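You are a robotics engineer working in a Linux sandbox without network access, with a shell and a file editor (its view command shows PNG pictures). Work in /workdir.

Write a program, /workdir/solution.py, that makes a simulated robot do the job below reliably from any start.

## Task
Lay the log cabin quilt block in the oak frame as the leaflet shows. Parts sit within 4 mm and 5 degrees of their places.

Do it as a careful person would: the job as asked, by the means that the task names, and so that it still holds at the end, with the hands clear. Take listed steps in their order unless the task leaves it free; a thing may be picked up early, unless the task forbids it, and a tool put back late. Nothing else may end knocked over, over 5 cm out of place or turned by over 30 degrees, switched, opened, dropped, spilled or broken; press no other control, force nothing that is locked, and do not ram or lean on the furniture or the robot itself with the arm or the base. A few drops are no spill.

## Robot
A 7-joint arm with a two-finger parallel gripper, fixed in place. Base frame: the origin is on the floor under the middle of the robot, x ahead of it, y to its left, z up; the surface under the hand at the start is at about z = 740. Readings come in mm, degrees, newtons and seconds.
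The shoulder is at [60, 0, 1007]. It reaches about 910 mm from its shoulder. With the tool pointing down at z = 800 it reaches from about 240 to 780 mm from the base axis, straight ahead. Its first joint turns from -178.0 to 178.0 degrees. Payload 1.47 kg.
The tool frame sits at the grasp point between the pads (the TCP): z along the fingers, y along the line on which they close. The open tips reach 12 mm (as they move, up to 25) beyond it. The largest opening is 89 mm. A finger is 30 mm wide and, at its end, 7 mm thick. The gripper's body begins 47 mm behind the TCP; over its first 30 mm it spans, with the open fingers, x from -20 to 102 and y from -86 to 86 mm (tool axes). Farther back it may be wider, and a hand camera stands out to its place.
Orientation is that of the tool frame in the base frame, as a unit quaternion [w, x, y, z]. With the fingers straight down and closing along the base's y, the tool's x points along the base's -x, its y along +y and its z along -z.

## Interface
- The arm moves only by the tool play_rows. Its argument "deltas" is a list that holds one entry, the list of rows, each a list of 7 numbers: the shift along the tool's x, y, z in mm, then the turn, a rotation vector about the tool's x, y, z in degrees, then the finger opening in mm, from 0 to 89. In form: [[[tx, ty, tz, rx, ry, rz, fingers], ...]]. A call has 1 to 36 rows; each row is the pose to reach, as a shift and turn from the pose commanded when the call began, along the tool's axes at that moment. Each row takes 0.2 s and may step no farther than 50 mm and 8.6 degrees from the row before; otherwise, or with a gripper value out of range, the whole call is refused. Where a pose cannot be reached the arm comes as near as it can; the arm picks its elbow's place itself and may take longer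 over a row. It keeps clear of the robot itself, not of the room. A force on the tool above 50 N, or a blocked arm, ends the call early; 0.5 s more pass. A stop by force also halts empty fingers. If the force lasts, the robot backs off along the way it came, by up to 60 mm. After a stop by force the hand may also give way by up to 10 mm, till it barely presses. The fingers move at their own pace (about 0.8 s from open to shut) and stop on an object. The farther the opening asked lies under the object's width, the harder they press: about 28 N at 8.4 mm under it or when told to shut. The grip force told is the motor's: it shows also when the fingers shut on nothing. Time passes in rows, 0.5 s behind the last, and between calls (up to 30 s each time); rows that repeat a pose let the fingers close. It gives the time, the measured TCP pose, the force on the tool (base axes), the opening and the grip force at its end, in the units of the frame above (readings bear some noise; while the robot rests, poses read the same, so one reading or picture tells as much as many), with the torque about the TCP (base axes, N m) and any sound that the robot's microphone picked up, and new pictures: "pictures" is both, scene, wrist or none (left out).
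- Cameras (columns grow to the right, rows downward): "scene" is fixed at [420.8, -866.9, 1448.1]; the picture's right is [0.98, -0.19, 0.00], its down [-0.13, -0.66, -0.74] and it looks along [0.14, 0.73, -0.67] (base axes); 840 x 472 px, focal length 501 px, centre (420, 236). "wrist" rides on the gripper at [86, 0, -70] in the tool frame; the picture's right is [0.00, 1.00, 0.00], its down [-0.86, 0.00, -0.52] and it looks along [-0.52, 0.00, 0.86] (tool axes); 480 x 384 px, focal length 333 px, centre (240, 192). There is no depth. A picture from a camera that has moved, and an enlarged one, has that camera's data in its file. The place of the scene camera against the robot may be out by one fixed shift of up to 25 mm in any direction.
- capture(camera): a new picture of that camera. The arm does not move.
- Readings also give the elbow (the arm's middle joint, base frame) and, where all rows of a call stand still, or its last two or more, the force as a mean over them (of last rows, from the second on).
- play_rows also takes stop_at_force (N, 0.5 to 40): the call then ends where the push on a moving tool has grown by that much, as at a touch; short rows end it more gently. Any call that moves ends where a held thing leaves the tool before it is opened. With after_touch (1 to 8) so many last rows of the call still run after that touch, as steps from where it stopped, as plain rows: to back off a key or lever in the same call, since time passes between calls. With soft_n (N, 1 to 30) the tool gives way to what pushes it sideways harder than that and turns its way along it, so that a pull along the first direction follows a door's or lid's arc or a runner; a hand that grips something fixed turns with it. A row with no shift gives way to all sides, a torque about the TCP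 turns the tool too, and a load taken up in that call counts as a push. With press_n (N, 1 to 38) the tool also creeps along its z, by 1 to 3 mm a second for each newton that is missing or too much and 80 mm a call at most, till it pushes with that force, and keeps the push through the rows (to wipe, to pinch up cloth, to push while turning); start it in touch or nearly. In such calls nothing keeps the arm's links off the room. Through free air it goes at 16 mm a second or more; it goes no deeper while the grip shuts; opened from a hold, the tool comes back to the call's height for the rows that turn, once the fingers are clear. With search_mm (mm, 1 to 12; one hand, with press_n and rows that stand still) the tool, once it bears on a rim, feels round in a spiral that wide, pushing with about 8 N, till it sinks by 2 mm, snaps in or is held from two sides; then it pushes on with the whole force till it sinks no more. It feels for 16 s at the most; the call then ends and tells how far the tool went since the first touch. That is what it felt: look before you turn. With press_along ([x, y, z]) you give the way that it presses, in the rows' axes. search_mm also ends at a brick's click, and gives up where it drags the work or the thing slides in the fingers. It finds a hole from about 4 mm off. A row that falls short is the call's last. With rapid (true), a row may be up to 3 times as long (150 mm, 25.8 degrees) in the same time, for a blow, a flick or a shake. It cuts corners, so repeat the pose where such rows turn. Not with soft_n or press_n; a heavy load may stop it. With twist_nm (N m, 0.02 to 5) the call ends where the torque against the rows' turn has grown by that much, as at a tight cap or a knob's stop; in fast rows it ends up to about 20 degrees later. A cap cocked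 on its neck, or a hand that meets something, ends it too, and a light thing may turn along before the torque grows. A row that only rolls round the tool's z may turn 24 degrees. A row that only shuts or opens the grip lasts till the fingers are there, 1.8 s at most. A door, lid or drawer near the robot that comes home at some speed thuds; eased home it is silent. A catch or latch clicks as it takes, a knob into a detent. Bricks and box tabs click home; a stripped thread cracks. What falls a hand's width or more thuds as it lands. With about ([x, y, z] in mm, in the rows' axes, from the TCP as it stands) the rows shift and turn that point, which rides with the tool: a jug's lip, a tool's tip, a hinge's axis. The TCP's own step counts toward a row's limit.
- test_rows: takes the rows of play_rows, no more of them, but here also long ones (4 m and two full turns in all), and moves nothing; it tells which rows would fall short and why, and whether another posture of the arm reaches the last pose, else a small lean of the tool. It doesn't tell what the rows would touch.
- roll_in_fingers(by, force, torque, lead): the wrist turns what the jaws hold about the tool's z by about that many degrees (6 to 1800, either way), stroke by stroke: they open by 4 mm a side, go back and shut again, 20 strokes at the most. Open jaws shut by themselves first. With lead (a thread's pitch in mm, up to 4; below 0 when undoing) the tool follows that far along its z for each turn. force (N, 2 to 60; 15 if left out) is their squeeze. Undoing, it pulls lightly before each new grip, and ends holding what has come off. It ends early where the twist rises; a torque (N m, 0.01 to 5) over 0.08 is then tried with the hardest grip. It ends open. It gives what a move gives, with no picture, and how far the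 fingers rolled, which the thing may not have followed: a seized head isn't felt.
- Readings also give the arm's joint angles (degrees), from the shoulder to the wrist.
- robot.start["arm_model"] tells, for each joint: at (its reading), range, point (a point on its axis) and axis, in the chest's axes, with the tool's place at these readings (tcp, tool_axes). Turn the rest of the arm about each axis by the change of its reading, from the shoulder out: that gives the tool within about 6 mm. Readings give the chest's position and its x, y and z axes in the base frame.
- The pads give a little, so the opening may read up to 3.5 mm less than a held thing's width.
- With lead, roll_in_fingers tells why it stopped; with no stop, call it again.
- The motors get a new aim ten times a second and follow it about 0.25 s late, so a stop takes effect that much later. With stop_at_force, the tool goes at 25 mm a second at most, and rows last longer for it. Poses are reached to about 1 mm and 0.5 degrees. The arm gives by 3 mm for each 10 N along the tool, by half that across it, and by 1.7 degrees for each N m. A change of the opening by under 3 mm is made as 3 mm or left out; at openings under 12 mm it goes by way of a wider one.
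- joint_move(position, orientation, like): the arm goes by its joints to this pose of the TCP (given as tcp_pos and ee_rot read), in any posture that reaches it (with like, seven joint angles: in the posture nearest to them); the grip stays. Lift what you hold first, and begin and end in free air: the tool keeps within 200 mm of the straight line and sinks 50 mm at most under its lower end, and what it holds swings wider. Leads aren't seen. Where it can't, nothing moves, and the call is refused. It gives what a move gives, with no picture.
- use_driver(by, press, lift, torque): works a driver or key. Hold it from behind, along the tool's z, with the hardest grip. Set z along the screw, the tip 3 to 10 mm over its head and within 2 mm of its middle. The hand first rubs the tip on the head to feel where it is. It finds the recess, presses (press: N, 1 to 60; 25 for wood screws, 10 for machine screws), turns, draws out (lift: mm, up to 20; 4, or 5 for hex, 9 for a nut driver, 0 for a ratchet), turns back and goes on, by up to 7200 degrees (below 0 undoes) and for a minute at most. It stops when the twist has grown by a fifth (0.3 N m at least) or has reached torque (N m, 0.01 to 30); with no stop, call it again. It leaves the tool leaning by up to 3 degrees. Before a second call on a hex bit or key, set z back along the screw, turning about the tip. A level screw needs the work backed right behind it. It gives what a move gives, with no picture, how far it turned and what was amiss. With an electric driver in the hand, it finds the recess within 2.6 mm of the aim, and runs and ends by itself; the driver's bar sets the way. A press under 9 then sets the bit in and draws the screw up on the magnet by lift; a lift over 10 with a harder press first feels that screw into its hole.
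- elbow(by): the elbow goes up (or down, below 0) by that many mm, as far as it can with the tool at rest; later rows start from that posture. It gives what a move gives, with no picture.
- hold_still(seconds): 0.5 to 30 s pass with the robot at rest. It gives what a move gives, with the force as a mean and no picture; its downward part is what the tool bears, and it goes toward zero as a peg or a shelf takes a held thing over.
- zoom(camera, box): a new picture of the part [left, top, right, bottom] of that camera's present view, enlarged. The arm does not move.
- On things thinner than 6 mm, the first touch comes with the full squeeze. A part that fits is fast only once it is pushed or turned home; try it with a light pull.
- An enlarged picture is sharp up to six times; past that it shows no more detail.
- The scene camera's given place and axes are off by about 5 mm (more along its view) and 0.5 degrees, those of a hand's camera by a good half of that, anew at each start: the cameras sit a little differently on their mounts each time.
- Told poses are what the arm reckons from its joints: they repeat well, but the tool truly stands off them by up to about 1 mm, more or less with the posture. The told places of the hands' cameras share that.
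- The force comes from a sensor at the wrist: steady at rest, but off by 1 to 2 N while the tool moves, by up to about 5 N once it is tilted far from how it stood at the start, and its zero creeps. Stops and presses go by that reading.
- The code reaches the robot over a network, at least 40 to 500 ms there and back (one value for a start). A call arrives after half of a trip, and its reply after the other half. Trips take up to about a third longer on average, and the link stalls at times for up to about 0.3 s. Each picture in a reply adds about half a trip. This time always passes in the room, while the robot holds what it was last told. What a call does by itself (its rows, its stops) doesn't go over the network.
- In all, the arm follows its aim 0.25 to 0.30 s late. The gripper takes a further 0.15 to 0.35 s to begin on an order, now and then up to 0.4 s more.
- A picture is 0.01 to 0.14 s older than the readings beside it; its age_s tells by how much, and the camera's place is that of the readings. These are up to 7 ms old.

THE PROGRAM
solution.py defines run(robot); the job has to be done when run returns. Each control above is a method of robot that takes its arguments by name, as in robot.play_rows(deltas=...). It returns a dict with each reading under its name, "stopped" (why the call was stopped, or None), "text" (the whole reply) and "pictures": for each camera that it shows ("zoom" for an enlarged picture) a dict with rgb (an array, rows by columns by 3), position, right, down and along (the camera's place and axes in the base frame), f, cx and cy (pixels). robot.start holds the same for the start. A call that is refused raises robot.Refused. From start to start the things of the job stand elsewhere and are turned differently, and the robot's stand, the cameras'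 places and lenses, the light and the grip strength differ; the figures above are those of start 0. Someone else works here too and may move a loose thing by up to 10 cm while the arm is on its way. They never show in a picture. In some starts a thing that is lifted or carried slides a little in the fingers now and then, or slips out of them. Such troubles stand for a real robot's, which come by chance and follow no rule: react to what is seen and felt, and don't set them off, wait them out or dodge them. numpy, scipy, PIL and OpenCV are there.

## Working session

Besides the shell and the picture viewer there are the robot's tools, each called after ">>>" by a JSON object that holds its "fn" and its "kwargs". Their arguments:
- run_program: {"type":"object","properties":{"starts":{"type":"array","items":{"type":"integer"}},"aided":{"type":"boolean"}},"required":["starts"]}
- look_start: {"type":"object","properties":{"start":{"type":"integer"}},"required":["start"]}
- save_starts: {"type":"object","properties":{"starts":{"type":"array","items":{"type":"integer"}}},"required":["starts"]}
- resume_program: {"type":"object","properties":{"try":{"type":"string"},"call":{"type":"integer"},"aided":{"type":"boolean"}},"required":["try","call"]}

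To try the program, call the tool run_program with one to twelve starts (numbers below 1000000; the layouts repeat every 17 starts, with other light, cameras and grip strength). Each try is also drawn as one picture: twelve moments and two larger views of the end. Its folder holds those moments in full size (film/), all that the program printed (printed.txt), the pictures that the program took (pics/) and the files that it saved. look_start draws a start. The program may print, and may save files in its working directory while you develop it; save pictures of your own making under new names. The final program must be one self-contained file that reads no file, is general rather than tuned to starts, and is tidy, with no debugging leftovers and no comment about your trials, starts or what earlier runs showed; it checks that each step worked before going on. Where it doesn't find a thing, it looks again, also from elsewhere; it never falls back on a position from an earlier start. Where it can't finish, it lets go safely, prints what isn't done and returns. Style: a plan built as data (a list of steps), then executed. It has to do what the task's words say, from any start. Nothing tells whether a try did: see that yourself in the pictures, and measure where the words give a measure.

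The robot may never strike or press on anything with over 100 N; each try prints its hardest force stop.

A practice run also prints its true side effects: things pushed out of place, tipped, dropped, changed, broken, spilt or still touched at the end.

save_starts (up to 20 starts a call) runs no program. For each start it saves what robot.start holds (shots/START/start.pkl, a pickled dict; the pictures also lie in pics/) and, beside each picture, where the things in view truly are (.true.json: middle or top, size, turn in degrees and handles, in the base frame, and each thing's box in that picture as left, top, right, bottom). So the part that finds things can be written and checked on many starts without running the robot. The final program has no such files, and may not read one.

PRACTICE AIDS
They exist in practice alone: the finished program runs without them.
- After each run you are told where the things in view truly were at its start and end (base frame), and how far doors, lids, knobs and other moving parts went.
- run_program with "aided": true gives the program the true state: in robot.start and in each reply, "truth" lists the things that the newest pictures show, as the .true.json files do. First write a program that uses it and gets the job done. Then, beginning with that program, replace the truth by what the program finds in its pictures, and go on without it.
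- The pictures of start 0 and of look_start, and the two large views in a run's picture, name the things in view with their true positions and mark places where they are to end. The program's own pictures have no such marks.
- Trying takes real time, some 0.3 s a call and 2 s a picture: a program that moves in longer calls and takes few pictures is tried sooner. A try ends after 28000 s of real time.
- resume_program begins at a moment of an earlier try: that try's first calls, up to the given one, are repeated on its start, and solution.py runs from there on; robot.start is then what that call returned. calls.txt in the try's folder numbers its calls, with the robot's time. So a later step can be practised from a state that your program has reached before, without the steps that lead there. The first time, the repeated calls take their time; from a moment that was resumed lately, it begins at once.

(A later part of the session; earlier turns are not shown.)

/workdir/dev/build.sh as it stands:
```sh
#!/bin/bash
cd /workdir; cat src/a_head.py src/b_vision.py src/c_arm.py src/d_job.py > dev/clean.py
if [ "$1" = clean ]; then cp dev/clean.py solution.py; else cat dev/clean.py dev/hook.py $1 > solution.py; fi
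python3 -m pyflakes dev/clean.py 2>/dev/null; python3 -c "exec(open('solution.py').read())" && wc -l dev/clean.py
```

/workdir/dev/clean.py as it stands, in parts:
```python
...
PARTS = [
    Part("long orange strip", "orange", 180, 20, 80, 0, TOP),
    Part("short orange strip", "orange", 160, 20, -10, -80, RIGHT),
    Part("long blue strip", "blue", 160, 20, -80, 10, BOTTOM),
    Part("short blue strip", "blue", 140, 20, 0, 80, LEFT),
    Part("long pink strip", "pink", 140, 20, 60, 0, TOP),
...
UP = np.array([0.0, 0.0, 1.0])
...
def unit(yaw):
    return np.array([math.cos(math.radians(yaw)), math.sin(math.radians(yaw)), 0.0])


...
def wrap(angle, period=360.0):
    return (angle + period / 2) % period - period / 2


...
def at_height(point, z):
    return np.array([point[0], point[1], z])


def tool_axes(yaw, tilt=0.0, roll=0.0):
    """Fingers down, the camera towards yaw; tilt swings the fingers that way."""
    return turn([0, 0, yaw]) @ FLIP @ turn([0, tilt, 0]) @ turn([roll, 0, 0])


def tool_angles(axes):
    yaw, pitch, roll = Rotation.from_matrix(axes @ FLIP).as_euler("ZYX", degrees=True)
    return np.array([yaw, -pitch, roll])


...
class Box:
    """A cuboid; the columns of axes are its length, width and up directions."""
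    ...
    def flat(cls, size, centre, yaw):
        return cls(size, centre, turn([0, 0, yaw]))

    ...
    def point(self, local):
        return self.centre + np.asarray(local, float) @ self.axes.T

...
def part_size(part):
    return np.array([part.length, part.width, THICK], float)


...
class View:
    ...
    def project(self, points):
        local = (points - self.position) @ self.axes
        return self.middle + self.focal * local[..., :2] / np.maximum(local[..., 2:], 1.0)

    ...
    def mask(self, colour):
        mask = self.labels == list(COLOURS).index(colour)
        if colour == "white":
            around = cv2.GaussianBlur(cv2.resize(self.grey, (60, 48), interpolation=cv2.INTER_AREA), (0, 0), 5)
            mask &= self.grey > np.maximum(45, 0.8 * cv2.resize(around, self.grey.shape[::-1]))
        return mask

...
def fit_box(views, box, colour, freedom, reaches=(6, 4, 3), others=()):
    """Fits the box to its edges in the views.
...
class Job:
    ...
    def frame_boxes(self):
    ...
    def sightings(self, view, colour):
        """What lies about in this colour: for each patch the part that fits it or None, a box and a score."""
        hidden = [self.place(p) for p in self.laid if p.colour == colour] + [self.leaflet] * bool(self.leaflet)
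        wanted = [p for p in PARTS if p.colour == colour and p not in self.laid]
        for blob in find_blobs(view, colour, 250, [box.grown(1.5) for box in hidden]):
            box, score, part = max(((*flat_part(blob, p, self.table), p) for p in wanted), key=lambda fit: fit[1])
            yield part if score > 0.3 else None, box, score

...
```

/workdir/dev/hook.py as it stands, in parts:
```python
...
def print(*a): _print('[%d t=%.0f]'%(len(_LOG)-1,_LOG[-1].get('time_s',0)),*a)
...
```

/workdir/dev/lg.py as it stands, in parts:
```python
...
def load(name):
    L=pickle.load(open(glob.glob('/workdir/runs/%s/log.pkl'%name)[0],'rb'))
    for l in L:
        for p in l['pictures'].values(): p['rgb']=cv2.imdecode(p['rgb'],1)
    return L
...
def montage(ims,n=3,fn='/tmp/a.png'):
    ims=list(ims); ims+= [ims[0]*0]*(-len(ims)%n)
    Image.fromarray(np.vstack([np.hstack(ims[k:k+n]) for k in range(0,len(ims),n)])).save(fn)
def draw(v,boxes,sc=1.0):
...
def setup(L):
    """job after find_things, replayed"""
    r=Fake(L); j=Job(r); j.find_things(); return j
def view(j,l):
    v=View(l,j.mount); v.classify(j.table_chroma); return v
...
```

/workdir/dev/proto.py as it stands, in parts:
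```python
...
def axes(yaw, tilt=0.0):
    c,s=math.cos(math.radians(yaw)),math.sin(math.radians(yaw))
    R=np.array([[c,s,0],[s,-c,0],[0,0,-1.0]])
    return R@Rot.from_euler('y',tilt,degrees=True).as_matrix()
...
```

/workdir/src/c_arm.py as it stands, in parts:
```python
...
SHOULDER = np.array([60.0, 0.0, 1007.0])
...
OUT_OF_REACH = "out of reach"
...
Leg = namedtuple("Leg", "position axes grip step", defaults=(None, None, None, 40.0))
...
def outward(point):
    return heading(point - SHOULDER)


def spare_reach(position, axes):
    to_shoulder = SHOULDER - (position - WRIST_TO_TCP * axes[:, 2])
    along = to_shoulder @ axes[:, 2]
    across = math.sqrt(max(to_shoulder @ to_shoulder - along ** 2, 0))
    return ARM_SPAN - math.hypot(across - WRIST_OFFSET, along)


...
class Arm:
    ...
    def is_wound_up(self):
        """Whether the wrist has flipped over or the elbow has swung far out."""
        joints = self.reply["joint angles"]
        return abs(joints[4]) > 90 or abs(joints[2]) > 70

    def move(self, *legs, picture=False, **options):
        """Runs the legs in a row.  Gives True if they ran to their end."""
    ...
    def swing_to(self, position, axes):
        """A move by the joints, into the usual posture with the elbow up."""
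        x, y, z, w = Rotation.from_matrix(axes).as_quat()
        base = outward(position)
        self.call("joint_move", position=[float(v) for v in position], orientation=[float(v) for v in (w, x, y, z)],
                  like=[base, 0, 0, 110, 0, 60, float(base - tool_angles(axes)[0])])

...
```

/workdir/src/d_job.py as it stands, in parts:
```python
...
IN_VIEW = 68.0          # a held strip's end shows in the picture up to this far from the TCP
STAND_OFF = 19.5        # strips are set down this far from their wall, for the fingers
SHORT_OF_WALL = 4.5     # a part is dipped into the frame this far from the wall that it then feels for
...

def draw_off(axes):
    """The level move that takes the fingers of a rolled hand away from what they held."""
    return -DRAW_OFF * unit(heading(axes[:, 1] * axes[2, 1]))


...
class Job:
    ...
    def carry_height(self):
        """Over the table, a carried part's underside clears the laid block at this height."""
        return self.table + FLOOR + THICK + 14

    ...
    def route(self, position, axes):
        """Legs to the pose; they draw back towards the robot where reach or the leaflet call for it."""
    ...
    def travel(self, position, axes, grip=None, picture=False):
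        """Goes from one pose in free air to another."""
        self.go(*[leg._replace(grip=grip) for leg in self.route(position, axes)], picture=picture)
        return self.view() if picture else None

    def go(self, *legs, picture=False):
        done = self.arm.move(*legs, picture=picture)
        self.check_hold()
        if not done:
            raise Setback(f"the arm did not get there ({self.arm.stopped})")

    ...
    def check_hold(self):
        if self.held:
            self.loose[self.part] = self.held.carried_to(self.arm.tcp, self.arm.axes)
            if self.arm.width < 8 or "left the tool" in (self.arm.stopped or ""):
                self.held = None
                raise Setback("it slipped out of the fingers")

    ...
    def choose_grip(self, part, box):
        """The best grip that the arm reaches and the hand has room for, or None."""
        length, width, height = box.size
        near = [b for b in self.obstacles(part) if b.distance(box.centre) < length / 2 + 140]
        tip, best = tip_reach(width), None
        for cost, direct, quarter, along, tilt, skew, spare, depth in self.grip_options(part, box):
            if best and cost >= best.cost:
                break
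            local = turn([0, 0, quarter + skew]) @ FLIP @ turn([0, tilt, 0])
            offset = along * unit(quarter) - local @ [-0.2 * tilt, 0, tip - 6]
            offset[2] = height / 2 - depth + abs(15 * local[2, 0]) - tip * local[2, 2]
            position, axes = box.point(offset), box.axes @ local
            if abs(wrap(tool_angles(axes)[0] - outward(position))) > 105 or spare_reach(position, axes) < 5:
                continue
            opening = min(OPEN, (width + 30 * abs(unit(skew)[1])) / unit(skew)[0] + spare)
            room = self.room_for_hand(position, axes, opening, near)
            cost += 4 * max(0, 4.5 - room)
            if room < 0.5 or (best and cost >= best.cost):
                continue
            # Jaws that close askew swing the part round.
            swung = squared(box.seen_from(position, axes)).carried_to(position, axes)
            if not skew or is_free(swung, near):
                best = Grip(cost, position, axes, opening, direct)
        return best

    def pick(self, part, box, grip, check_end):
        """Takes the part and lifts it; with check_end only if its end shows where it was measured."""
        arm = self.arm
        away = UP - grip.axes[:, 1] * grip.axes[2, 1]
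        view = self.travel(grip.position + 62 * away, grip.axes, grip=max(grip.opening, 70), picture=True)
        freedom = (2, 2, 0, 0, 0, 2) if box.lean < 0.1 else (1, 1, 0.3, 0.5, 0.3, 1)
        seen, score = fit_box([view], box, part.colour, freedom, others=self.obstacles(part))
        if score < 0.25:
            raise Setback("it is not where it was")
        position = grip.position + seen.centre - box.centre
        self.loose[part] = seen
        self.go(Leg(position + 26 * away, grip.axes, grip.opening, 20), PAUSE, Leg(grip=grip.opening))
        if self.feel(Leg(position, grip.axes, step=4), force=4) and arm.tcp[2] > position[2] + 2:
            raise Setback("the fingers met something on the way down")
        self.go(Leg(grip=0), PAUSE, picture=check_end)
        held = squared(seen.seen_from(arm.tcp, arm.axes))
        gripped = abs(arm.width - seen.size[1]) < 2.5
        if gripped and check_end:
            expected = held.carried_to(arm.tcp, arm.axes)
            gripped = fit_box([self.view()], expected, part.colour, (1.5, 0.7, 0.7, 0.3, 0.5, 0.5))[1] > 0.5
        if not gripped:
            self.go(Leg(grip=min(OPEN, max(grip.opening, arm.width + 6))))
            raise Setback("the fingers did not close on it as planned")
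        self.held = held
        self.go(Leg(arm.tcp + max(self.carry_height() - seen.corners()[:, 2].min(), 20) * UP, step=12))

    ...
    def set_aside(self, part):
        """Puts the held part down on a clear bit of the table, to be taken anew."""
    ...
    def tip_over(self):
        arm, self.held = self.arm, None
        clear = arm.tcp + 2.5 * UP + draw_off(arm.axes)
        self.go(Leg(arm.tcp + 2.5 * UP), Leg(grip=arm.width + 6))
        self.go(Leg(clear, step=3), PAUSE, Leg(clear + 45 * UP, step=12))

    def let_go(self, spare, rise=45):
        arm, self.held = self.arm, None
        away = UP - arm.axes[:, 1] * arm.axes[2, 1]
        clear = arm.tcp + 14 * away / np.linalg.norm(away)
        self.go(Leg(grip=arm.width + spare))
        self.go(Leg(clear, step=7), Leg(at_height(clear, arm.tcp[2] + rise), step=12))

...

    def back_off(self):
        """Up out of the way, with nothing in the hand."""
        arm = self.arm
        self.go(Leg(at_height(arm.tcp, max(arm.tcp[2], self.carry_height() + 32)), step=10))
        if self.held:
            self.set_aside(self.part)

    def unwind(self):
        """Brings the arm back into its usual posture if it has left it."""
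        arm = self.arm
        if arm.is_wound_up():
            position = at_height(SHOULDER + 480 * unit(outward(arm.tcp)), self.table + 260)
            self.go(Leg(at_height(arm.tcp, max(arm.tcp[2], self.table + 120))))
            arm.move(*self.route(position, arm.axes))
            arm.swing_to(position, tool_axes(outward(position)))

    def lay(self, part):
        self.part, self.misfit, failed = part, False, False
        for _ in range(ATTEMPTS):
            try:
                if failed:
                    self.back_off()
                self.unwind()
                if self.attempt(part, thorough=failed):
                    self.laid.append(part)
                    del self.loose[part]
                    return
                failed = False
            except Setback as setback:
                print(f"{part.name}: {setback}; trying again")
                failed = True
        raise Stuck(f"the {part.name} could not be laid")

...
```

```bash
cd /workdir; python3 - <<'E'
s=open('src/c_arm.py').read()
s=s.replace('''        """Whether the wrist has flipped over or the elbow has swung far out."""
        joints = self.reply["joint angles"]
        return abs(joints[4]) > 90 or abs(joints[2]) > 70''','''        """Whether the wrist has flipped over, or the elbow has swung far out or gone straight."""
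        joints = self.reply["joint angles"]
        return abs(joints[4]) > 90 or abs(joints[2]) > 70 or joints[3] < 28''')
open('src/c_arm.py','w').write(s)
s=open('src/d_job.py').read()
s=s.replace('''        arm, self.held = self.arm, None
        clear = arm.tcp + 2.5 * UP + draw_off(arm.axes)
        self.go(Leg(arm.tcp + 2.5 * UP), Leg(grip=arm.width + 6))
''','''        """Lets go of a part that stands on an edge, and lowers it onto its face with the finger under it."""
        arm, self.held = self.arm, None
        clear = arm.tcp + draw_off(arm.axes) + 4 * UP
        self.go(Leg(grip=arm.width + 4))
''')
s=s.replace('''def draw_off(axes):''','''def between_jaws(axes):
    """The way up that keeps a part between the jaws."""
    return UP - axes[:, 1] * axes[2, 1]


def draw_off(axes):''')
s=s.replace("        away = UP - grip.axes[:, 1] * grip.axes[2, 1]\n","        away = between_jaws(grip.axes)\n")
s=s.replace("        away = UP - arm.axes[:, 1] * arm.axes[2, 1]\n","        away = between_jaws(arm.axes)\n")
s=s.replace("self.travel(grip.position + 62 * away,","self.travel(grip.position + HOVER * away,")
s=s.replace('''STAND_OFF = 19.5 ''','''HOVER = 62.0            # a part is looked at once more from this far over its grip
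STAND_OFF = 19.5 ''')
s=s.replace('''            if abs(wrap(tool_angles(axes)[0] - outward(position))) > 105 or spare_reach(position, axes) < 5:
                continue
''','''            reach = min(spare_reach(position, axes) - 5, spare_reach(position + HOVER * between_jaws(axes), axes) - 2)
            if reach < 0 or abs(wrap(tool_angles(axes)[0] - outward(position))) > 105:
                continue
''')
old=s[s.index("    def back_off(self):"):s.index("    def lay(self, part):")]
s=s.replace(old,'''    def back_off(self):
        """Up out of the way, with nothing in the hand."""
        self.rise_to(self.carry_height() + 32)
        if self.held:
            self.set_aside(self.part)

    def rise_to(self, height):
        """Straight up, or up and towards the robot where reach calls for it."""
        arm = self.arm
        goal = at_height(arm.tcp, max(arm.tcp[2], height))
        goal -= max(0, 4 - spare_reach(goal, arm.axes)) * 1.5 * unit(outward(goal))
        arm.move(Leg(goal, step=10))
        self.check_hold()

    def unwind(self):
        """Brings the arm back into its usual posture if it has left it."""
        arm = self.arm
        if arm.is_wound_up() or arm.stopped == OUT_OF_REACH:
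            position = at_height(SHOULDER + 480 * unit(outward(arm.tcp)), self.table + 260)
            self.rise_to(self.table + 120)
            arm.move(*self.route(position, arm.axes))
            arm.swing_to(position, tool_axes(outward(position)))

''')
open('src/d_job.py','w').write(s)
E
dev/build.sh dev/drops.py; grep -n "spare_reach" src/d_job.py | wc -l
```

```text
1388 dev/clean.py
7
```

>>> {"fn": "run_program", "kwargs": {"starts": [2,4,9,15,10,16], "aided": true}}

```text
start 2: the program ran to its end; ended at 1492 s after 698 calls; force stops 0; side effects: none; picture: runs/018_start2/film.png
truly, at the start (base frame, mm): red square middle [537.0, -501.0, 748.0], turned 6.0 degrees; short yellow strip middle [452.0, 230.0, 748.0], turned -9.0 degrees; long yellow strip middle [626.0, -438.0, 748.0], turned -21.0 degrees; short teal strip middle [419.0, -25.0, 748.0], turned 11.0 degrees; long teal strip middle [686.0, -301.0, 748.0], turned 5.0 degrees; short white strip middle [717.0, 249.0, 748.0], turned 1.0 degrees; long white strip middle [749.0, 147.0, 748.0], turned -8.0 degrees; short green strip middle [505.0, 310.0, 748.0], turned 11.0 degrees; long green strip middle [751.0, -350.0, 748.0], turned 0.0 degrees; short pink strip middle [498.0, -346.0, 748.0], turned 4.0 degrees; long pink strip middle [791.0, -434.0, 748.0], turned -17.0 degrees; short blue strip middle [507.0, 169.0, 748.0], turned -8.0 degrees; long blue strip middle [715.0, 201.0, 748.0], turned -7.0 degrees; short orange strip middle [523.0, -273.0, 748.0], turned -18.0 degrees; long orange strip middle [690.0, 72.0, 748.0], turned 11.0 degrees
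truly, at the end (base frame, mm): red square middle [621.0, -90.0, 760.0], turned 0.0 degrees; short yellow strip middle [619.0, -122.0, 760.0], turned 0.0 degrees; long yellow strip middle [651.0, -102.0, 760.0], turned -90.0 degrees; short teal strip middle [631.0, -60.0, 760.0], turned -180.0 degrees; long teal strip middle [589.0, -91.0, 760.0], turned -90.0 degrees; short white strip middle [620.0, -142.0, 760.0], turned 0.0 degrees; long white strip middle [670.0, -102.0, 760.0], turned -90.0 degrees; short green strip middle [630.0, -40.0, 760.0], turned 0.0 degrees; long green strip middle [569.0, -91.0, 760.0], turned -90.0 degrees; short pink strip middle [620.0, -162.0, 760.0], turned 0.0 degrees; long pink strip middle [690.0, -102.0, 760.0], turned -90.0 degrees; short blue strip middle [630.0, -20.0, 760.0], turned 0.0 degrees; long blue strip middle [549.0, -91.0, 760.0], turned -90.0 degrees; short orange strip middle [620.0, -181.0, 760.0], turned 0.0 degrees; long orange strip middle [710.0, -101.0, 760.0], turned -90.0 degrees; oak frame middle [647.0, -101.0, 750.0], turned -90.0 degrees
[18 t=54] long orange strip: it slipped out of the fingers; trying again
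[61 t=149] short orange strip: it slipped out of the fingers; trying again
[83 t=196] short orange strip: the fingers did not close on it as planned; trying again
[115 t=275] long blue strip: it slipped out of the fingers; trying again
[159 t=369] short blue strip: it slipped out of the fingers; trying again
[214 t=482] long pink strip: it slipped out of the fingers; trying again
[288 t=644] long green strip: it slipped out of the fingers; trying again
[320 t=721] short green strip: it slipped out of the fingers; trying again
[352 t=797] long white strip: it slipped out of the fingers; trying again
[384 t=874] short white strip: it slipped out of the fingers; trying again
[431 t=985] long teal strip: it slipped out of the fingers; trying again
[454 t=1046] short teal strip: it slipped out of the fingers; trying again
[502 t=1150] long yellow strip: it slipped out of the fingers; trying again
[569 t=1300] short yellow strip: it slipped out of the fingers; trying again
[622 t=1427] red square: it slipped out of the fingers; trying again
[650 t=1492] The block is laid.

start 4: the program ran to its end; ended at 1252 s after 608 calls; force stops 0; side effects: none; picture: runs/018_start4/film.png
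truly, at the start (base frame, mm): red square middle [455.0, -366.0, 748.0], turned -14.0 degrees; short yellow strip middle [423.0, 213.0, 748.0], turned 25.0 degrees; long yellow strip middle [590.0, -437.0, 748.0], turned 5.0 degrees; short teal strip middle [449.0, 49.0, 748.0], turned 14.0 degrees; long teal strip middle [762.0, -262.0, 748.0], turned 4.0 degrees; short white strip middle [808.0, 294.0, 748.0], turned 5.0 degrees; long white strip middle [732.0, 154.0, 748.0], turned -2.0 degrees; short green strip middle [596.0, 310.0, 748.0], turned -19.0 degrees; long green strip middle [728.0, -358.0, 748.0], turned -5.0 degrees; short pink strip middle [574.0, -360.0, 748.0], turned 13.0 degrees; long pink strip middle [736.0, -441.0, 748.0], turned 28.0 degrees; short blue strip middle [472.0, 137.0, 748.0], turned -5.0 degrees; long blue strip middle [662.0, 213.0, 748.0], turned -13.0 degrees; short orange strip middle [518.0, -282.0, 748.0], turned -22.0 degrees; long orange strip middle [709.0, 110.0, 748.0], turned -4.0 degrees
truly, at the end (base frame, mm): red square middle [622.0, -89.0, 760.0], turned -180.0 degrees; short yellow strip middle [620.0, -121.0, 760.0], turned 0.0 degrees; long yellow strip middle [651.0, -100.0, 760.0], turned -90.0 degrees; short teal strip middle [630.0, -59.0, 760.0], turned 0.0 degrees; long teal strip middle [589.0, -91.0, 760.0], turned -90.0 degrees; short white strip middle [621.0, -141.0, 760.0], turned 0.0 degrees; long white strip middle [671.0, -100.0, 760.0], turned -90.0 degrees; short green strip middle [631.0, -39.0, 760.0], turned 0.0 degrees; long green strip middle [570.0, -90.0, 760.0], turned 90.0 degrees; short pink strip middle [621.0, -161.0, 760.0], turned 0.0 degrees; long pink strip middle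 [691.0, -100.0, 760.0], turned -90.0 degrees; short blue strip middle [631.0, -19.0, 760.0], turned 0.0 degrees; long blue strip middle [550.0, -90.0, 760.0], turned -90.0 degrees; short orange strip middle [621.0, -180.0, 760.0], turned 0.0 degrees; long orange strip middle [711.0, -99.0, 760.0], turned -90.0 degrees; oak frame middle [648.0, -100.0, 750.0], turned -90.0 degrees
[18 t=54] long orange strip: it slipped out of the fingers; trying again
[61 t=146] short orange strip: it slipped out of the fingers; trying again
[104 t=240] long blue strip: it slipped out of the fingers; trying again
[136 t=312] short blue strip: it slipped out of the fingers; trying again
[179 t=408] long pink strip: it slipped out of the fingers; trying again
[222 t=502] short pink strip: it slipped out of the fingers; trying again
[265 t=598] long green strip: it slipped out of the fingers; trying again
[311 t=702] short green strip: it slipped out of the fingers; trying again
[362 t=817] short white strip: it slipped out of the fingers; trying again
[416 t=935] long teal strip: it slipped out of the fingers; trying again
[488 t=1088] short yellow strip: it slipped out of the fingers; trying again
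[534 t=1190] red square: it slipped out of the fingers; trying again
[562 t=1252] The block is laid.

start 9: the program ran to its end; ended at 1421 s after 669 calls; force stops 0; side effects: none; picture: runs/018_start9/film.png
truly, at the start (base frame, mm): red square middle [481.0, -471.0, 748.0], turned 9.0 degrees; short yellow strip middle [517.0, 221.0, 748.0], turned -20.0 degrees; long yellow strip middle [571.0, -404.0, 748.0], turned 1.0 degrees; short teal strip middle [454.0, 49.0, 748.0], turned -11.0 degrees; long teal strip middle [740.0, -275.0, 748.0], turned 0.0 degrees; short white strip middle [776.0, 293.0, 748.0], turned -26.0 degrees; long white strip middle [721.0, 155.0, 748.0], turned 0.0 degrees; short green strip middle [639.0, 328.0, 748.0], turned -33.0 degrees; long green strip middle [767.0, -345.0, 748.0], turned 20.0 degrees; short pink strip middle [550.0, -354.0, 748.0], turned -5.0 degrees; long pink strip middle [748.0, -453.0, 748.0], turned 28.0 degrees; short blue strip middle [508.0, 151.0, 748.0], turned -11.0 degrees; long blue strip middle [681.0, 200.0, 748.0], turned 6.0 degrees; short orange strip middle [577.0, -290.0, 748.0], turned 3.0 degrees; long orange strip middle [696.0, 82.0, 748.0], turned 25.0 degrees
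truly, at the end (base frame, mm): red square middle [621.0, -90.0, 760.0], turned 90.0 degrees; short yellow strip middle [621.0, -122.0, 760.0], turned 0.0 degrees; long yellow strip middle [651.0, -100.0, 760.0], turned -90.0 degrees; short teal strip middle [631.0, -60.0, 760.0], turned 0.0 degrees; long teal strip middle [589.0, -92.0, 760.0], turned -90.0 degrees; short white strip middle [621.0, -142.0, 760.0], turned 0.0 degrees; long white strip middle [671.0, -100.0, 760.0], turned -90.0 degrees; short green strip middle [631.0, -40.0, 760.0], turned 0.0 degrees; long green strip middle [569.0, -91.0, 760.0], turned -90.0 degrees; short pink strip middle [621.0, -162.0, 760.0], turned 0.0 degrees; long pink strip middle [691.0, -101.0, 760.0], turned 90.0 degrees; short blue strip middle [629.0, -20.0, 760.0], turned 0.0 degrees; long blue strip middle [550.0, -91.0, 760.0], turned -90.0 degrees; short orange strip middle [621.0, -181.0, 760.0], turned 0.0 degrees; long orange strip middle [711.0, -101.0, 760.0], turned -90.0 degrees; oak frame middle [648.0, -101.0, 750.0], turned -90.0 degrees
[18 t=55] long orange strip: it slipped out of the fingers; trying again
[64 t=159] short orange strip: it slipped out of the fingers; trying again
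[107 t=258] long blue strip: it slipped out of the fingers; trying again
[143 t=350] short blue strip: it slipped out of the fingers; trying again
[197 t=470] long pink strip: it slipped out of the fingers; trying again
[272 t=634] long green strip: it slipped out of the fingers; trying again
[315 t=732] short green strip: it slipped out of the fingers; trying again
[348 t=806] long white strip: it slipped out of the fingers; trying again
[379 t=880] short white strip: it slipped out of the fingers; trying again
[433 t=996] long teal strip: it slipped out of the fingers; trying again
[477 t=1089] short teal strip: it slipped out of the fingers; trying again
[519 t=1178] long yellow strip: the fingers did not close on it as planned; trying again
[531 t=1215] long yellow strip: it slipped out of the fingers; trying again
[564 t=1290] short yellow strip: it slipped out of the fingers; trying again
[623 t=1421] The block is laid.

start 15: the program ran to its end; ended at 1626 s after 691 calls; force stops 0; side effects: none; picture: runs/018_start15/film.png
truly, at the start (base frame, mm): red square middle [508.0, -480.0, 748.0], turned -11.0 degrees; short yellow strip middle [455.0, 209.0, 748.0], turned -16.0 degrees; long yellow strip middle [544.0, -406.0, 748.0], turned -35.0 degrees; short teal strip middle [433.0, 0.0, 748.0], turned -5.0 degrees; long teal strip middle [733.0, -289.0, 748.0], turned 1.0 degrees; short white strip middle [832.0, 254.0, 748.0], turned -19.0 degrees; long white strip middle [755.0, 149.0, 748.0], turned -2.0 degrees; short green strip middle [545.0, 271.0, 748.0], turned -16.0 degrees; long green strip middle [803.0, -372.0, 748.0], turned -26.0 degrees; short pink strip middle [566.0, -340.0, 748.0], turned 2.0 degrees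; long pink strip middle [761.0, -451.0, 748.0], turned 1.0 degrees; short blue strip middle [577.0, 149.0, 748.0], turned -3.0 degrees; long blue strip middle [668.0, 204.0, 748.0], turned 10.0 degrees; short orange strip middle [580.0, -296.0, 748.0], turned -3.0 degrees; long orange strip middle [704.0, 85.0, 748.0], turned -12.0 degrees; oak frame middle [648.0, -100.0, 750.0], turned -90.0 degrees
truly, at the end (base frame, mm): red square middle [619.0, -90.0, 760.0], turned 90.0 degrees; short yellow strip middle [620.0, -122.0, 760.0], turned 0.0 degrees; long yellow strip middle [651.0, -101.0, 760.0], turned -90.0 degrees; short teal strip middle [630.0, -60.0, 760.0], turned 0.0 degrees; long teal strip middle [589.0, -92.0, 760.0], turned 90.0 degrees; short white strip middle [621.0, -142.0, 760.0], turned 0.0 degrees; long white strip middle [671.0, -101.0, 760.0], turned 90.0 degrees; short green strip middle [630.0, -40.0, 760.0], turned 0.0 degrees; long green strip middle [569.0, -92.0, 760.0], turned 90.0 degrees; short pink strip middle [621.0, -162.0, 760.0], turned 0.0 degrees; long pink strip middle [691.0, -101.0, 760.0], turned -90.0 degrees; short blue strip middle [630.0, -20.0, 760.0], turned 0.0 degrees; long blue strip middle [549.0, -91.0, 760.0], turned -90.0 degrees; short orange strip middle [620.0, -181.0, 760.0], turned 0.0 degrees; long orange strip middle [710.0, -101.0, 760.0], turned 90.0 degrees; oak frame middle [647.0, -101.0, 750.0], turned -90.0 degrees
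[18 t=58] long orange strip: it slipped out of the fingers; trying again
[65 t=171] short orange strip: it slipped out of the fingers; trying again
[85 t=232] long blue strip: it slipped out of the fingers; trying again
[128 t=340] short blue strip: it slipped out of the fingers; trying again
[185 t=469] long pink strip: it slipped out of the fingers; trying again
[204 t=517] short pink strip: it slipped out of the fingers; trying again
[219 t=559] short pink strip: it slipped out of the fingers; trying again
[250 t=643] long green strip: it slipped out of the fingers; trying again
[274 t=703] long green strip: it slipped out of the fingers; trying again
[296 t=755] long green strip: it slipped out of the fingers; trying again
[328 t=843] short green strip: it slipped out of the fingers; trying again
[371 t=952] long white strip: it slipped out of the fingers; trying again
[426 t=1081] short white strip: it slipped out of the fingers; trying again
[480 t=1210] long teal strip: it slipped out of the fingers; trying again
[524 t=1322] short teal strip: it slipped out of the fingers; trying again
[560 t=1408] long yellow strip: it slipped out of the fingers; trying again
[583 t=1472] short yellow strip: it slipped out of the fingers; trying again
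[604 t=1533] red square: it slipped out of the fingers; trying again
[643 t=1626] The block is laid.

start 10: the program ran to its end; ended at 680 s after 224 calls; force stops 0; side effects: none; picture: runs/018_start10/film.png
truly, at the start (base frame, mm): red square middle [469.0, -477.0, 748.0], turned -40.0 degrees; short yellow strip middle [639.0, 155.0, 748.0], turned -32.0 degrees; long yellow strip middle [580.0, -460.0, 748.0], turned -20.0 degrees; short teal strip middle [566.0, 90.0, 748.0], turned -18.0 degrees; long teal strip middle [718.0, -292.0, 748.0], turned 5.0 degrees; short white strip middle [723.0, 150.0, 748.0], turned 18.0 degrees; long white strip middle [868.0, 130.0, 748.0], turned -11.0 degrees; short green strip middle [450.0, 266.0, 748.0], turned -16.0 degrees; long green strip middle [716.0, -365.0, 748.0], turned 14.0 degrees; short pink strip middle [496.0, -365.0, 748.0], turned -3.0 degrees; long pink strip middle [697.0, -427.0, 748.0], turned 3.0 degrees; short blue strip middle [527.0, 161.0, 748.0], turned 1.0 degrees; long blue strip middle [717.0, 240.0, 748.0], turned 1.0 degrees; short orange strip middle [528.0, -305.0, 748.0], turned -1.0 degrees; long orange strip middle [703.0, 68.0, 748.0], turned -13.0 degrees
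truly, at the end (base frame, mm): red square middle [469.0, -477.0, 748.0], turned -40.0 degrees; short yellow strip middle [639.0, 155.0, 748.0], turned -32.0 degrees; short teal strip middle [566.0, 90.0, 748.0], turned -18.0 degrees; long teal strip middle [718.0, -292.0, 748.0], turned 5.0 degrees; short white strip middle [723.0, 150.0, 748.0], turned 18.0 degrees; long white strip middle [868.0, 130.0, 748.0], turned -11.0 degrees; short green strip middle [450.0, 266.0, 748.0], turned -16.0 degrees; long green strip middle [716.0, -365.0, 748.0], turned 14.0 degrees; short pink strip middle [496.0, -365.0, 748.0], turned -3.0 degrees; long pink strip middle [697.0, -427.0, 748.0], turned 3.0 degrees; short blue strip middle [527.0, 161.0, 748.0], turned 1.0 degrees; long blue strip middle [717.0, 240.0, 748.0], turned 1.0 degrees; short orange strip middle [527.0, -293.0, 748.0], turned -32.0 degrees; long orange strip middle [711.0, -100.0, 760.0], turned -90.0 degrees; oak frame middle [649.0, -100.0, 750.0], turned -90.0 degrees; leaflet middle [955.0, -204.0, 873.0], turned -87.0 degrees
[17 t=60] long orange strip: it is not where it was; trying again
[24 t=86] long orange strip: it is not where it was; trying again
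[31 t=111] long orange strip: it is not where it was; trying again
[42 t=144] long orange strip: the fingers did not close on it as planned; trying again
[55 t=185] long orange strip: it slipped out of the fingers; trying again
[75 t=241] short orange strip: it slipped out of the fingers; trying again
[84 t=268] short orange strip: the fingers met something on the way down; trying again
[93 t=294] short orange strip: the fingers met something on the way down; trying again
[102 t=321] short orange strip: the fingers met something on the way down; trying again
[111 t=353] short orange strip: the fingers met something on the way down; trying again
[120 t=384] short orange strip: the fingers met something on the way down; trying again
[129 t=411] short orange strip: the fingers met something on the way down; trying again
[138 t=438] short orange strip: the fingers met something on the way down; trying again
[147 t=464] short orange strip: the fingers met something on the way down; trying again
[156 t=491] short orange strip: the fingers met something on the way down; trying again
[165 t=517] short orange strip: the fingers met something on the way down; trying again
[174 t=549] short orange strip: the fingers met something on the way down; trying again
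[183 t=575] short orange strip: the fingers met something on the way down; trying again
[192 t=607] short orange strip: the fingers met something on the way down; trying again
[201 t=634] short orange strip: the fingers met something on the way down; trying again
[217 t=679] Stopped: the short orange strip could not be laid. Not done: lay the short orange strip; lay the long blue strip; lay the short blue strip; lay the long pink strip; lay the short pink strip; lay the long green strip; lay the short green strip; lay the long white strip; lay the short white strip; lay the long teal strip; lay the short teal strip; lay the long yellow strip; lay the short yellow strip; lay the red square; check the block

start 16: the program ran to its end; ended at 1669 s after 697 calls; force stops 0; side effects: none; picture: runs/018_start16/film.png
truly, at the start (base frame, mm): red square middle [486.0, -491.0, 748.0], turned -20.0 degrees; short yellow strip middle [416.0, 126.0, 748.0], turned -9.0 degrees; long yellow strip middle [580.0, -446.0, 748.0], turned 31.0 degrees; short teal strip middle [491.0, 71.0, 748.0], turned 29.0 degrees; long teal strip middle [693.0, -283.0, 748.0], turned -4.0 degrees; short white strip middle [820.0, 308.0, 748.0], turned 26.0 degrees; long white strip middle [704.0, 186.0, 748.0], turned 0.0 degrees; short green strip middle [520.0, 291.0, 748.0], turned 8.0 degrees; long green strip middle [738.0, -342.0, 748.0], turned 12.0 degrees; short pink strip middle [562.0, -344.0, 748.0], turned -12.0 degrees; long pink strip middle [703.0, -408.0, 748.0], turned -8.0 degrees; short blue strip middle [552.0, 170.0, 748.0], turned -11.0 degrees; long blue strip middle [714.0, 226.0, 748.0], turned -2.0 degrees; short orange strip middle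 [498.0, -284.0, 748.0], turned -4.0 degrees; long orange strip middle [713.0, 73.0, 748.0], turned 20.0 degrees
truly, at the end (base frame, mm): red square middle [621.0, -92.0, 760.0], turned 0.0 degrees; short yellow strip middle [621.0, -122.0, 760.0], turned 0.0 degrees; long yellow strip middle [651.0, -101.0, 760.0], turned -90.0 degrees; short teal strip middle [631.0, -60.0, 760.0], turned 0.0 degrees; long teal strip middle [590.0, -91.0, 760.0], turned -90.0 degrees; short white strip middle [621.0, -142.0, 760.0], turned 0.0 degrees; long white strip middle [671.0, -101.0, 760.0], turned -90.0 degrees; short green strip middle [630.0, -40.0, 760.0], turned 0.0 degrees; long green strip middle [570.0, -92.0, 760.0], turned -90.0 degrees; short pink strip middle [620.0, -162.0, 760.0], turned 0.0 degrees; long pink strip middle [691.0, -101.0, 760.0], turned -90.0 degrees; short blue strip middle [630.0, -20.0, 760.0], turned 0.0 degrees; long blue strip middle [550.0, -92.0, 760.0], turned -90.0 degrees; short orange strip middle [620.0, -181.0, 760.0], turned 0.0 degrees; long orange strip middle [711.0, -101.0, 760.0], turned 90.0 degrees; oak frame middle [648.0, -101.0, 750.0], turned -90.0 degrees
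[18 t=61] long orange strip: it slipped out of the fingers; trying again
[42 t=120] long orange strip: it slipped out of the fingers; trying again
[54 t=151] long orange strip: it slipped out of the fingers; trying again
[97 t=256] short orange strip: it slipped out of the fingers; trying again
[146 t=397] long blue strip: it slipped out of the fingers; trying again
[181 t=482] short blue strip: it slipped out of the fingers; trying again
[212 t=566] long pink strip: it slipped out of the fingers; trying again
[256 t=670] short pink strip: it slipped out of the fingers; trying again
[310 t=802] long green strip: it slipped out of the fingers; trying again
[342 t=889] short green strip: it slipped out of the fingers; trying again
[364 t=940] short green strip: the fingers did not close on it as planned; trying again
[397 t=1023] long white strip: it slipped out of the fingers; trying again
[428 t=1104] short white strip: it slipped out of the fingers; trying again
[440 t=1135] short white strip: it slipped out of the fingers; trying again
[478 t=1235] long teal strip: it slipped out of the fingers; trying again
[510 t=1321] short teal strip: it slipped out of the fingers; trying again
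[553 t=1430] long yellow strip: it slipped out of the fingers; trying again
[585 t=1516] short yellow strip: it slipped out of the fingers; trying again
[631 t=1629] red square: it slipped out of the fingers; trying again
[645 t=1669] The block is laid.
```

```bash
cd /workdir; python3 dev/lg.py 018_start10 11 44 "long orange" | cut -c1-150; echo; python3 dev/lg.py 018_start10 75 94 "short orange" | cut -c1-150
```

```text
11 measure_frame/go 3  628.5 -101.6 835.8 0.1 -0.3 0.2 F 0.0 0.6 -0.2 w 0.0 
12 travel/go 6 P 694.3 67.5 907.2 5.9 20.4 -0.2 F 0.2 0.2 0.0 w 88.8  703.0 68.0 748.0 -13.0 0
13 travel/go 3 P 661.7 65.0 886.3 6.5 31.7 -0.0 F -0.3 0.5 -0.7 w 88.8  703.0 68.0 748.0 -13.0 0
14 travel/go 16 P 686.4 102.5 887.2 101.2 0.0 -4.0 F 0.1 0.1 -0.4 w 88.8  703.0 68.0 748.0 -13.0 0
15 travel/go 15 P 735.9 73.0 887.3 6.1 -0.1 -0.2 F -0.2 0.5 0.1 w 88.8  703.0 68.0 748.0 -13.0 0
16 travel/go 15 P 693.1 33.6 887.3 -88.8 -0.4 4.0 F 0.1 0.4 -0.4 w 88.8  703.0 68.0 748.0 -13.0 0
17 travel/go 12 P 700.0 49.1 833.3 -12.7 -0.3 13.4 F 0.2 0.3 -0.1 w 70.0  703.0 68.0 748.0 -13.0 0
18 back_off/rise_to 1  699.9 49.0 833.5 -12.8 -0.3 13.3 F 0.2 0.3 -0.1 w 70.0 
19 travel/go 6 P 692.0 69.2 907.1 6.2 20.0 0.1 F 0.0 -0.1 -0.2 w 88.8  703.0 68.0 748.0 -13.0 0
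20 travel/go 3 P 662.2 64.4 886.2 6.0 32.3 -0.2 F -0.4 0.5 -0.1 w 88.8  703.0 68.0 748.0 -13.0 0
21 travel/go 16 P 686.4 102.9 886.8 101.3 -0.3 -4.0 F 0.1 0.3 0.0 w 88.8  703.0 68.0 748.0 -13.0 0
22 travel/go 15 P 736.5 73.4 887.5 6.3 -0.3 0.1 F -0.2 0.5 0.1 w 88.8  703.0 68.0 748.0 -13.0 0
23 travel/go 15 P 693.7 33.0 887.3 -88.9 -0.4 4.4 F -0.1 0.3 -0.3 w 88.8  703.0 68.0 748.0 -13.0 0
24 travel/go 12 P 698.8 49.3 833.0 -13.0 -0.5 13.6 F -0.2 0.7 0.1 w 70.0  703.0 68.0 748.0 -13.0 0
25 back_off/rise_to 1  698.8 49.3 833.3 -13.0 -0.5 13.6 F 0.0 0.2 0.3 w 70.0 
26 travel/go 6 P 691.8 68.5 906.6 6.3 19.9 0.2 F -0.1 0.3 -0.6 w 88.8  703.0 68.0 748.0 -13.0 0
27 travel/go 3 P 662.6 64.1 886.5 6.3 32.2 -0.0 F 0.1 0.0 -0.6 w 88.8  703.0 68.0 748.0 -13.0 0
28 travel/go 16 P 686.5 103.3 887.1 100.9 -0.5 -3.7 F -0.2 0.6 0.1 w 88.8  703.0 68.0 748.0 -13.0 0
29 travel/go 15 P 735.8 72.9 887.6 6.1 0.1 -0.1 F -0.2 0.4 -0.2 w 88.8  703.0 68.0 748.0 -13.0 0
30 travel/go 15 P 694.3 33.3 887.1 -88.8 -0.7 4.1 F 0.0 0.4 0.1 w 88.8  703.0 68.0 748.0 -13.0 0
31 travel/go 12 P 698.5 46.4 832.1 -12.9 -0.6 15.5 F 0.3 0.2 0.1 w 70.0  703.0 68.0 748.0 -13.0 0
32 back_off/rise_to 1  698.4 46.4 832.0 -13.0 -0.6 15.6 F 0.0 0.2 0.2 w 70.0 
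33 travel/go 6 P 691.5 69.6 907.2 6.4 20.2 -0.2 F 0.1 0.9 0.0 w 88.8  703.0 68.0 748.0 -13.0 0
34 travel/go 3 P 662.3 64.8 885.8 6.5 31.9 -0.2 F 0.0 0.1 0.1 w 88.8  703.0 68.0 748.0 -13.0 0
35 travel/go 16 P 685.8 102.2 887.0 101.0 -0.0 -3.9 F 0.3 0.5 0.3 w 88.8  703.0 68.0 748.0 -13.0 0
36 travel/go 15 P 736.7 73.5 888.1 6.2 0.1 -0.2 F 0.2 0.6 0.0 w 88.8  703.0 68.0 748.0 -13.0 0
37 travel/go 15 P 693.2 33.2 887.3 -89.0 -0.4 4.0 F 0.2 0.3 0.5 w 88.8  703.0 68.0 748.0 -13.0 0
38 travel/go 12 P 701.9 57.3 834.2 -12.8 0.2 6.7 F 0.2 0.2 -0.1 w 70.0  703.0 68.0 748.0 -13.0 0
39 pick/go 4  703.8 62.4 800.0 -12.9 0.2 6.7 F -0.2 0.5 0.2 w 30.0 
40 pick/feel 7  704.5 65.3 773.8 -12.9 0.2 6.7 F 0.1 1.0 0.2 w 30.0 
41 pick/go 2  704.6 65.1 774.0 -12.9 -0.2 7.1 F -0.1 0.7 0.2 w 20.4 
42 pick/go 1  704.7 65.1 774.0 -12.9 -0.2 7.1 F 0.1 0.8 0.3 w 30.0 
43 back_off/rise_to 5  704.5 64.6 813.8 -12.9 -0.1 7.1 F 0.2 0.5 0.2 w 30.0 

75 travel/go 6  576.3 -237.3 832.2 -0.9 -0.3 -0.2 F -0.2 0.6 0.7 w 0.0 test drop: the held thing left the tool
76 back_off/rise_to 1  576.3 -237.1 832.2 -0.8 -0.3 -0.2 F 0.0 0.7 0.9 w 0.0 
77 travel/go 6 P 555.7 -233.7 906.4 -25.1 20.3 0.2 F -0.1 0.6 0.5 w 88.4  567.0 -239.0 748.0 2.0 0
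78 travel/go 3 P 529.6 -220.2 886.7 -25.1 31.4 0.2 F -0.3 1.0 0.5 w 88.4  567.0 -239.0 748.0 2.0 0
79 travel/go 16 P 569.8 -201.3 887.6 69.5 -0.6 -4.3 F -0.2 0.6 0.8 w 88.4  567.0 -239.0 748.0 2.0 0
80 travel/go 15 P 596.7 -252.4 887.6 -25.2 -0.2 -0.0 F 0.3 0.5 0.6 w 88.4  567.0 -239.0 748.0 2.0 0
81 travel/go 15 P 540.4 -263.4 887.1 -120.1 -0.2 4.1 F 0.3 0.8 0.8 w 88.4  567.0 -239.0 748.0 2.0 0
82 travel/go 19 P 577.6 -238.5 830.7 1.9 0.6 1.3 F 0.3 0.7 0.8 w 69.6  567.0 -239.0 748.0 2.0 0
83 pick/go 4  577.2 -237.9 794.8 1.9 0.2 1.1 F 0.0 0.8 0.8 w 28.4 
84 pick/feel 7  577.8 -238.2 776.6 1.9 0.2 1.1 F 0.3 0.9 1.3 w 28.4 TOUCH
85 back_off/rise_to 4  577.6 -237.1 814.5 1.9 0.2 1.1 F -0.2 0.6 0.7 w 28.4 
86 travel/go 6 P 556.9 -233.3 906.1 -24.9 20.3 -0.0 F 0.1 0.7 0.2 w 88.8  567.0 -239.0 748.0 2.0 0
87 travel/go 3 P 528.4 -220.9 885.9 -25.0 31.8 -0.2 F -0.2 1.5 0.4 w 88.8  567.0 -239.0 748.0 2.0 0
88 travel/go 16 P 570.3 -200.4 887.7 69.8 -0.1 -4.1 F 0.3 0.6 0.4 w 88.8  567.0 -239.0 748.0 2.0 0
89 travel/go 15 P 597.0 -252.7 887.7 -25.4 -0.0 -0.4 F -0.3 0.6 0.3 w 88.8  567.0 -239.0 748.0 2.0 0
90 travel/go 15 P 539.0 -264.2 887.4 -119.9 -0.8 4.1 F -0.1 0.4 0.6 w 88.8  567.0 -239.0 748.0 2.0 0
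91 travel/go 19 P 578.1 -237.5 831.1 2.1 -0.2 -0.5 F 0.4 0.6 0.8 w 70.0  567.0 -239.0 748.0 2.0 0
92 pick/go 4  577.2 -236.8 795.5 2.1 0.1 -0.0 F 0.2 0.6 0.9 w 27.6 
93 pick/feel 7  577.2 -237.4 777.4 2.1 0.1 0.1 F -0.1 0.8 1.3 w 28.1 TOUCH
```

```bash
cd /workdir; cat > dev/v10.py <<'E'
exec(open('/workdir/dev/lg.py').read().split("if __name__")[0])
L=load('018_start10'); j=setup(L); part=PARTS[0]; print(j.table_chroma,j.mount.round(2),j.table)
ims=[]
T=Box.flat(part_size(part),[703,68,748],-13)
for i in (12,13,14):
    v=view(j,L[i]); print(i,[(p and p.name,round(s,2),b.size.round()) for p,b,s in j.sightings(v,'orange')], fit_box([v],T,'orange',(2,2,0,0,0,2))[1])
    ims.append(draw(v,[],0.9)); 
for i in (12,13,14):
    v=view(j,L[i]); m=np.stack([v.mask('orange'),v.mask('oak'),v.mask('red')],-1).astype('u1')*255; ims.append(cv2.resize(m,None,fx=.9,fy=.9))
    px=v.project(T.point([0,0,8])).astype(int); print((v.chroma[px[1],px[0]]-j.table_chroma).round(2),v.image[px[1],px[0]])
for i in (77,79,82):
    v=view(j,L[i]); ims.append(draw(v,[(b,(0,255,0)) for b in j.frame_boxes()],0.9))
montage(ims,3)
E
python3 dev/v10.py
```

```text
[ 0.33680344 -0.41948104] [-0.52 -1.2   5.87 -0.08 -0.3   0.4 ] 740.3000000000001
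12 [('long orange strip', 0.37, array([180.,  20.,  16.]))] 0.8104776207889829
13 [('long orange strip', 0.36, array([180.,  20.,  16.]))] 0.36434396356344223
14 [('long orange strip', 0.34, array([180.,  20.,  16.]))] 0.4256869299071176
[ 0.59 -0.27] [206.45526 101.8309   50.57228]
[ 0.54 -0.25] [184.84741   90.59774   45.029354]
[ 0.53 -0.24] [185.78651   92.22364   46.519497]
```

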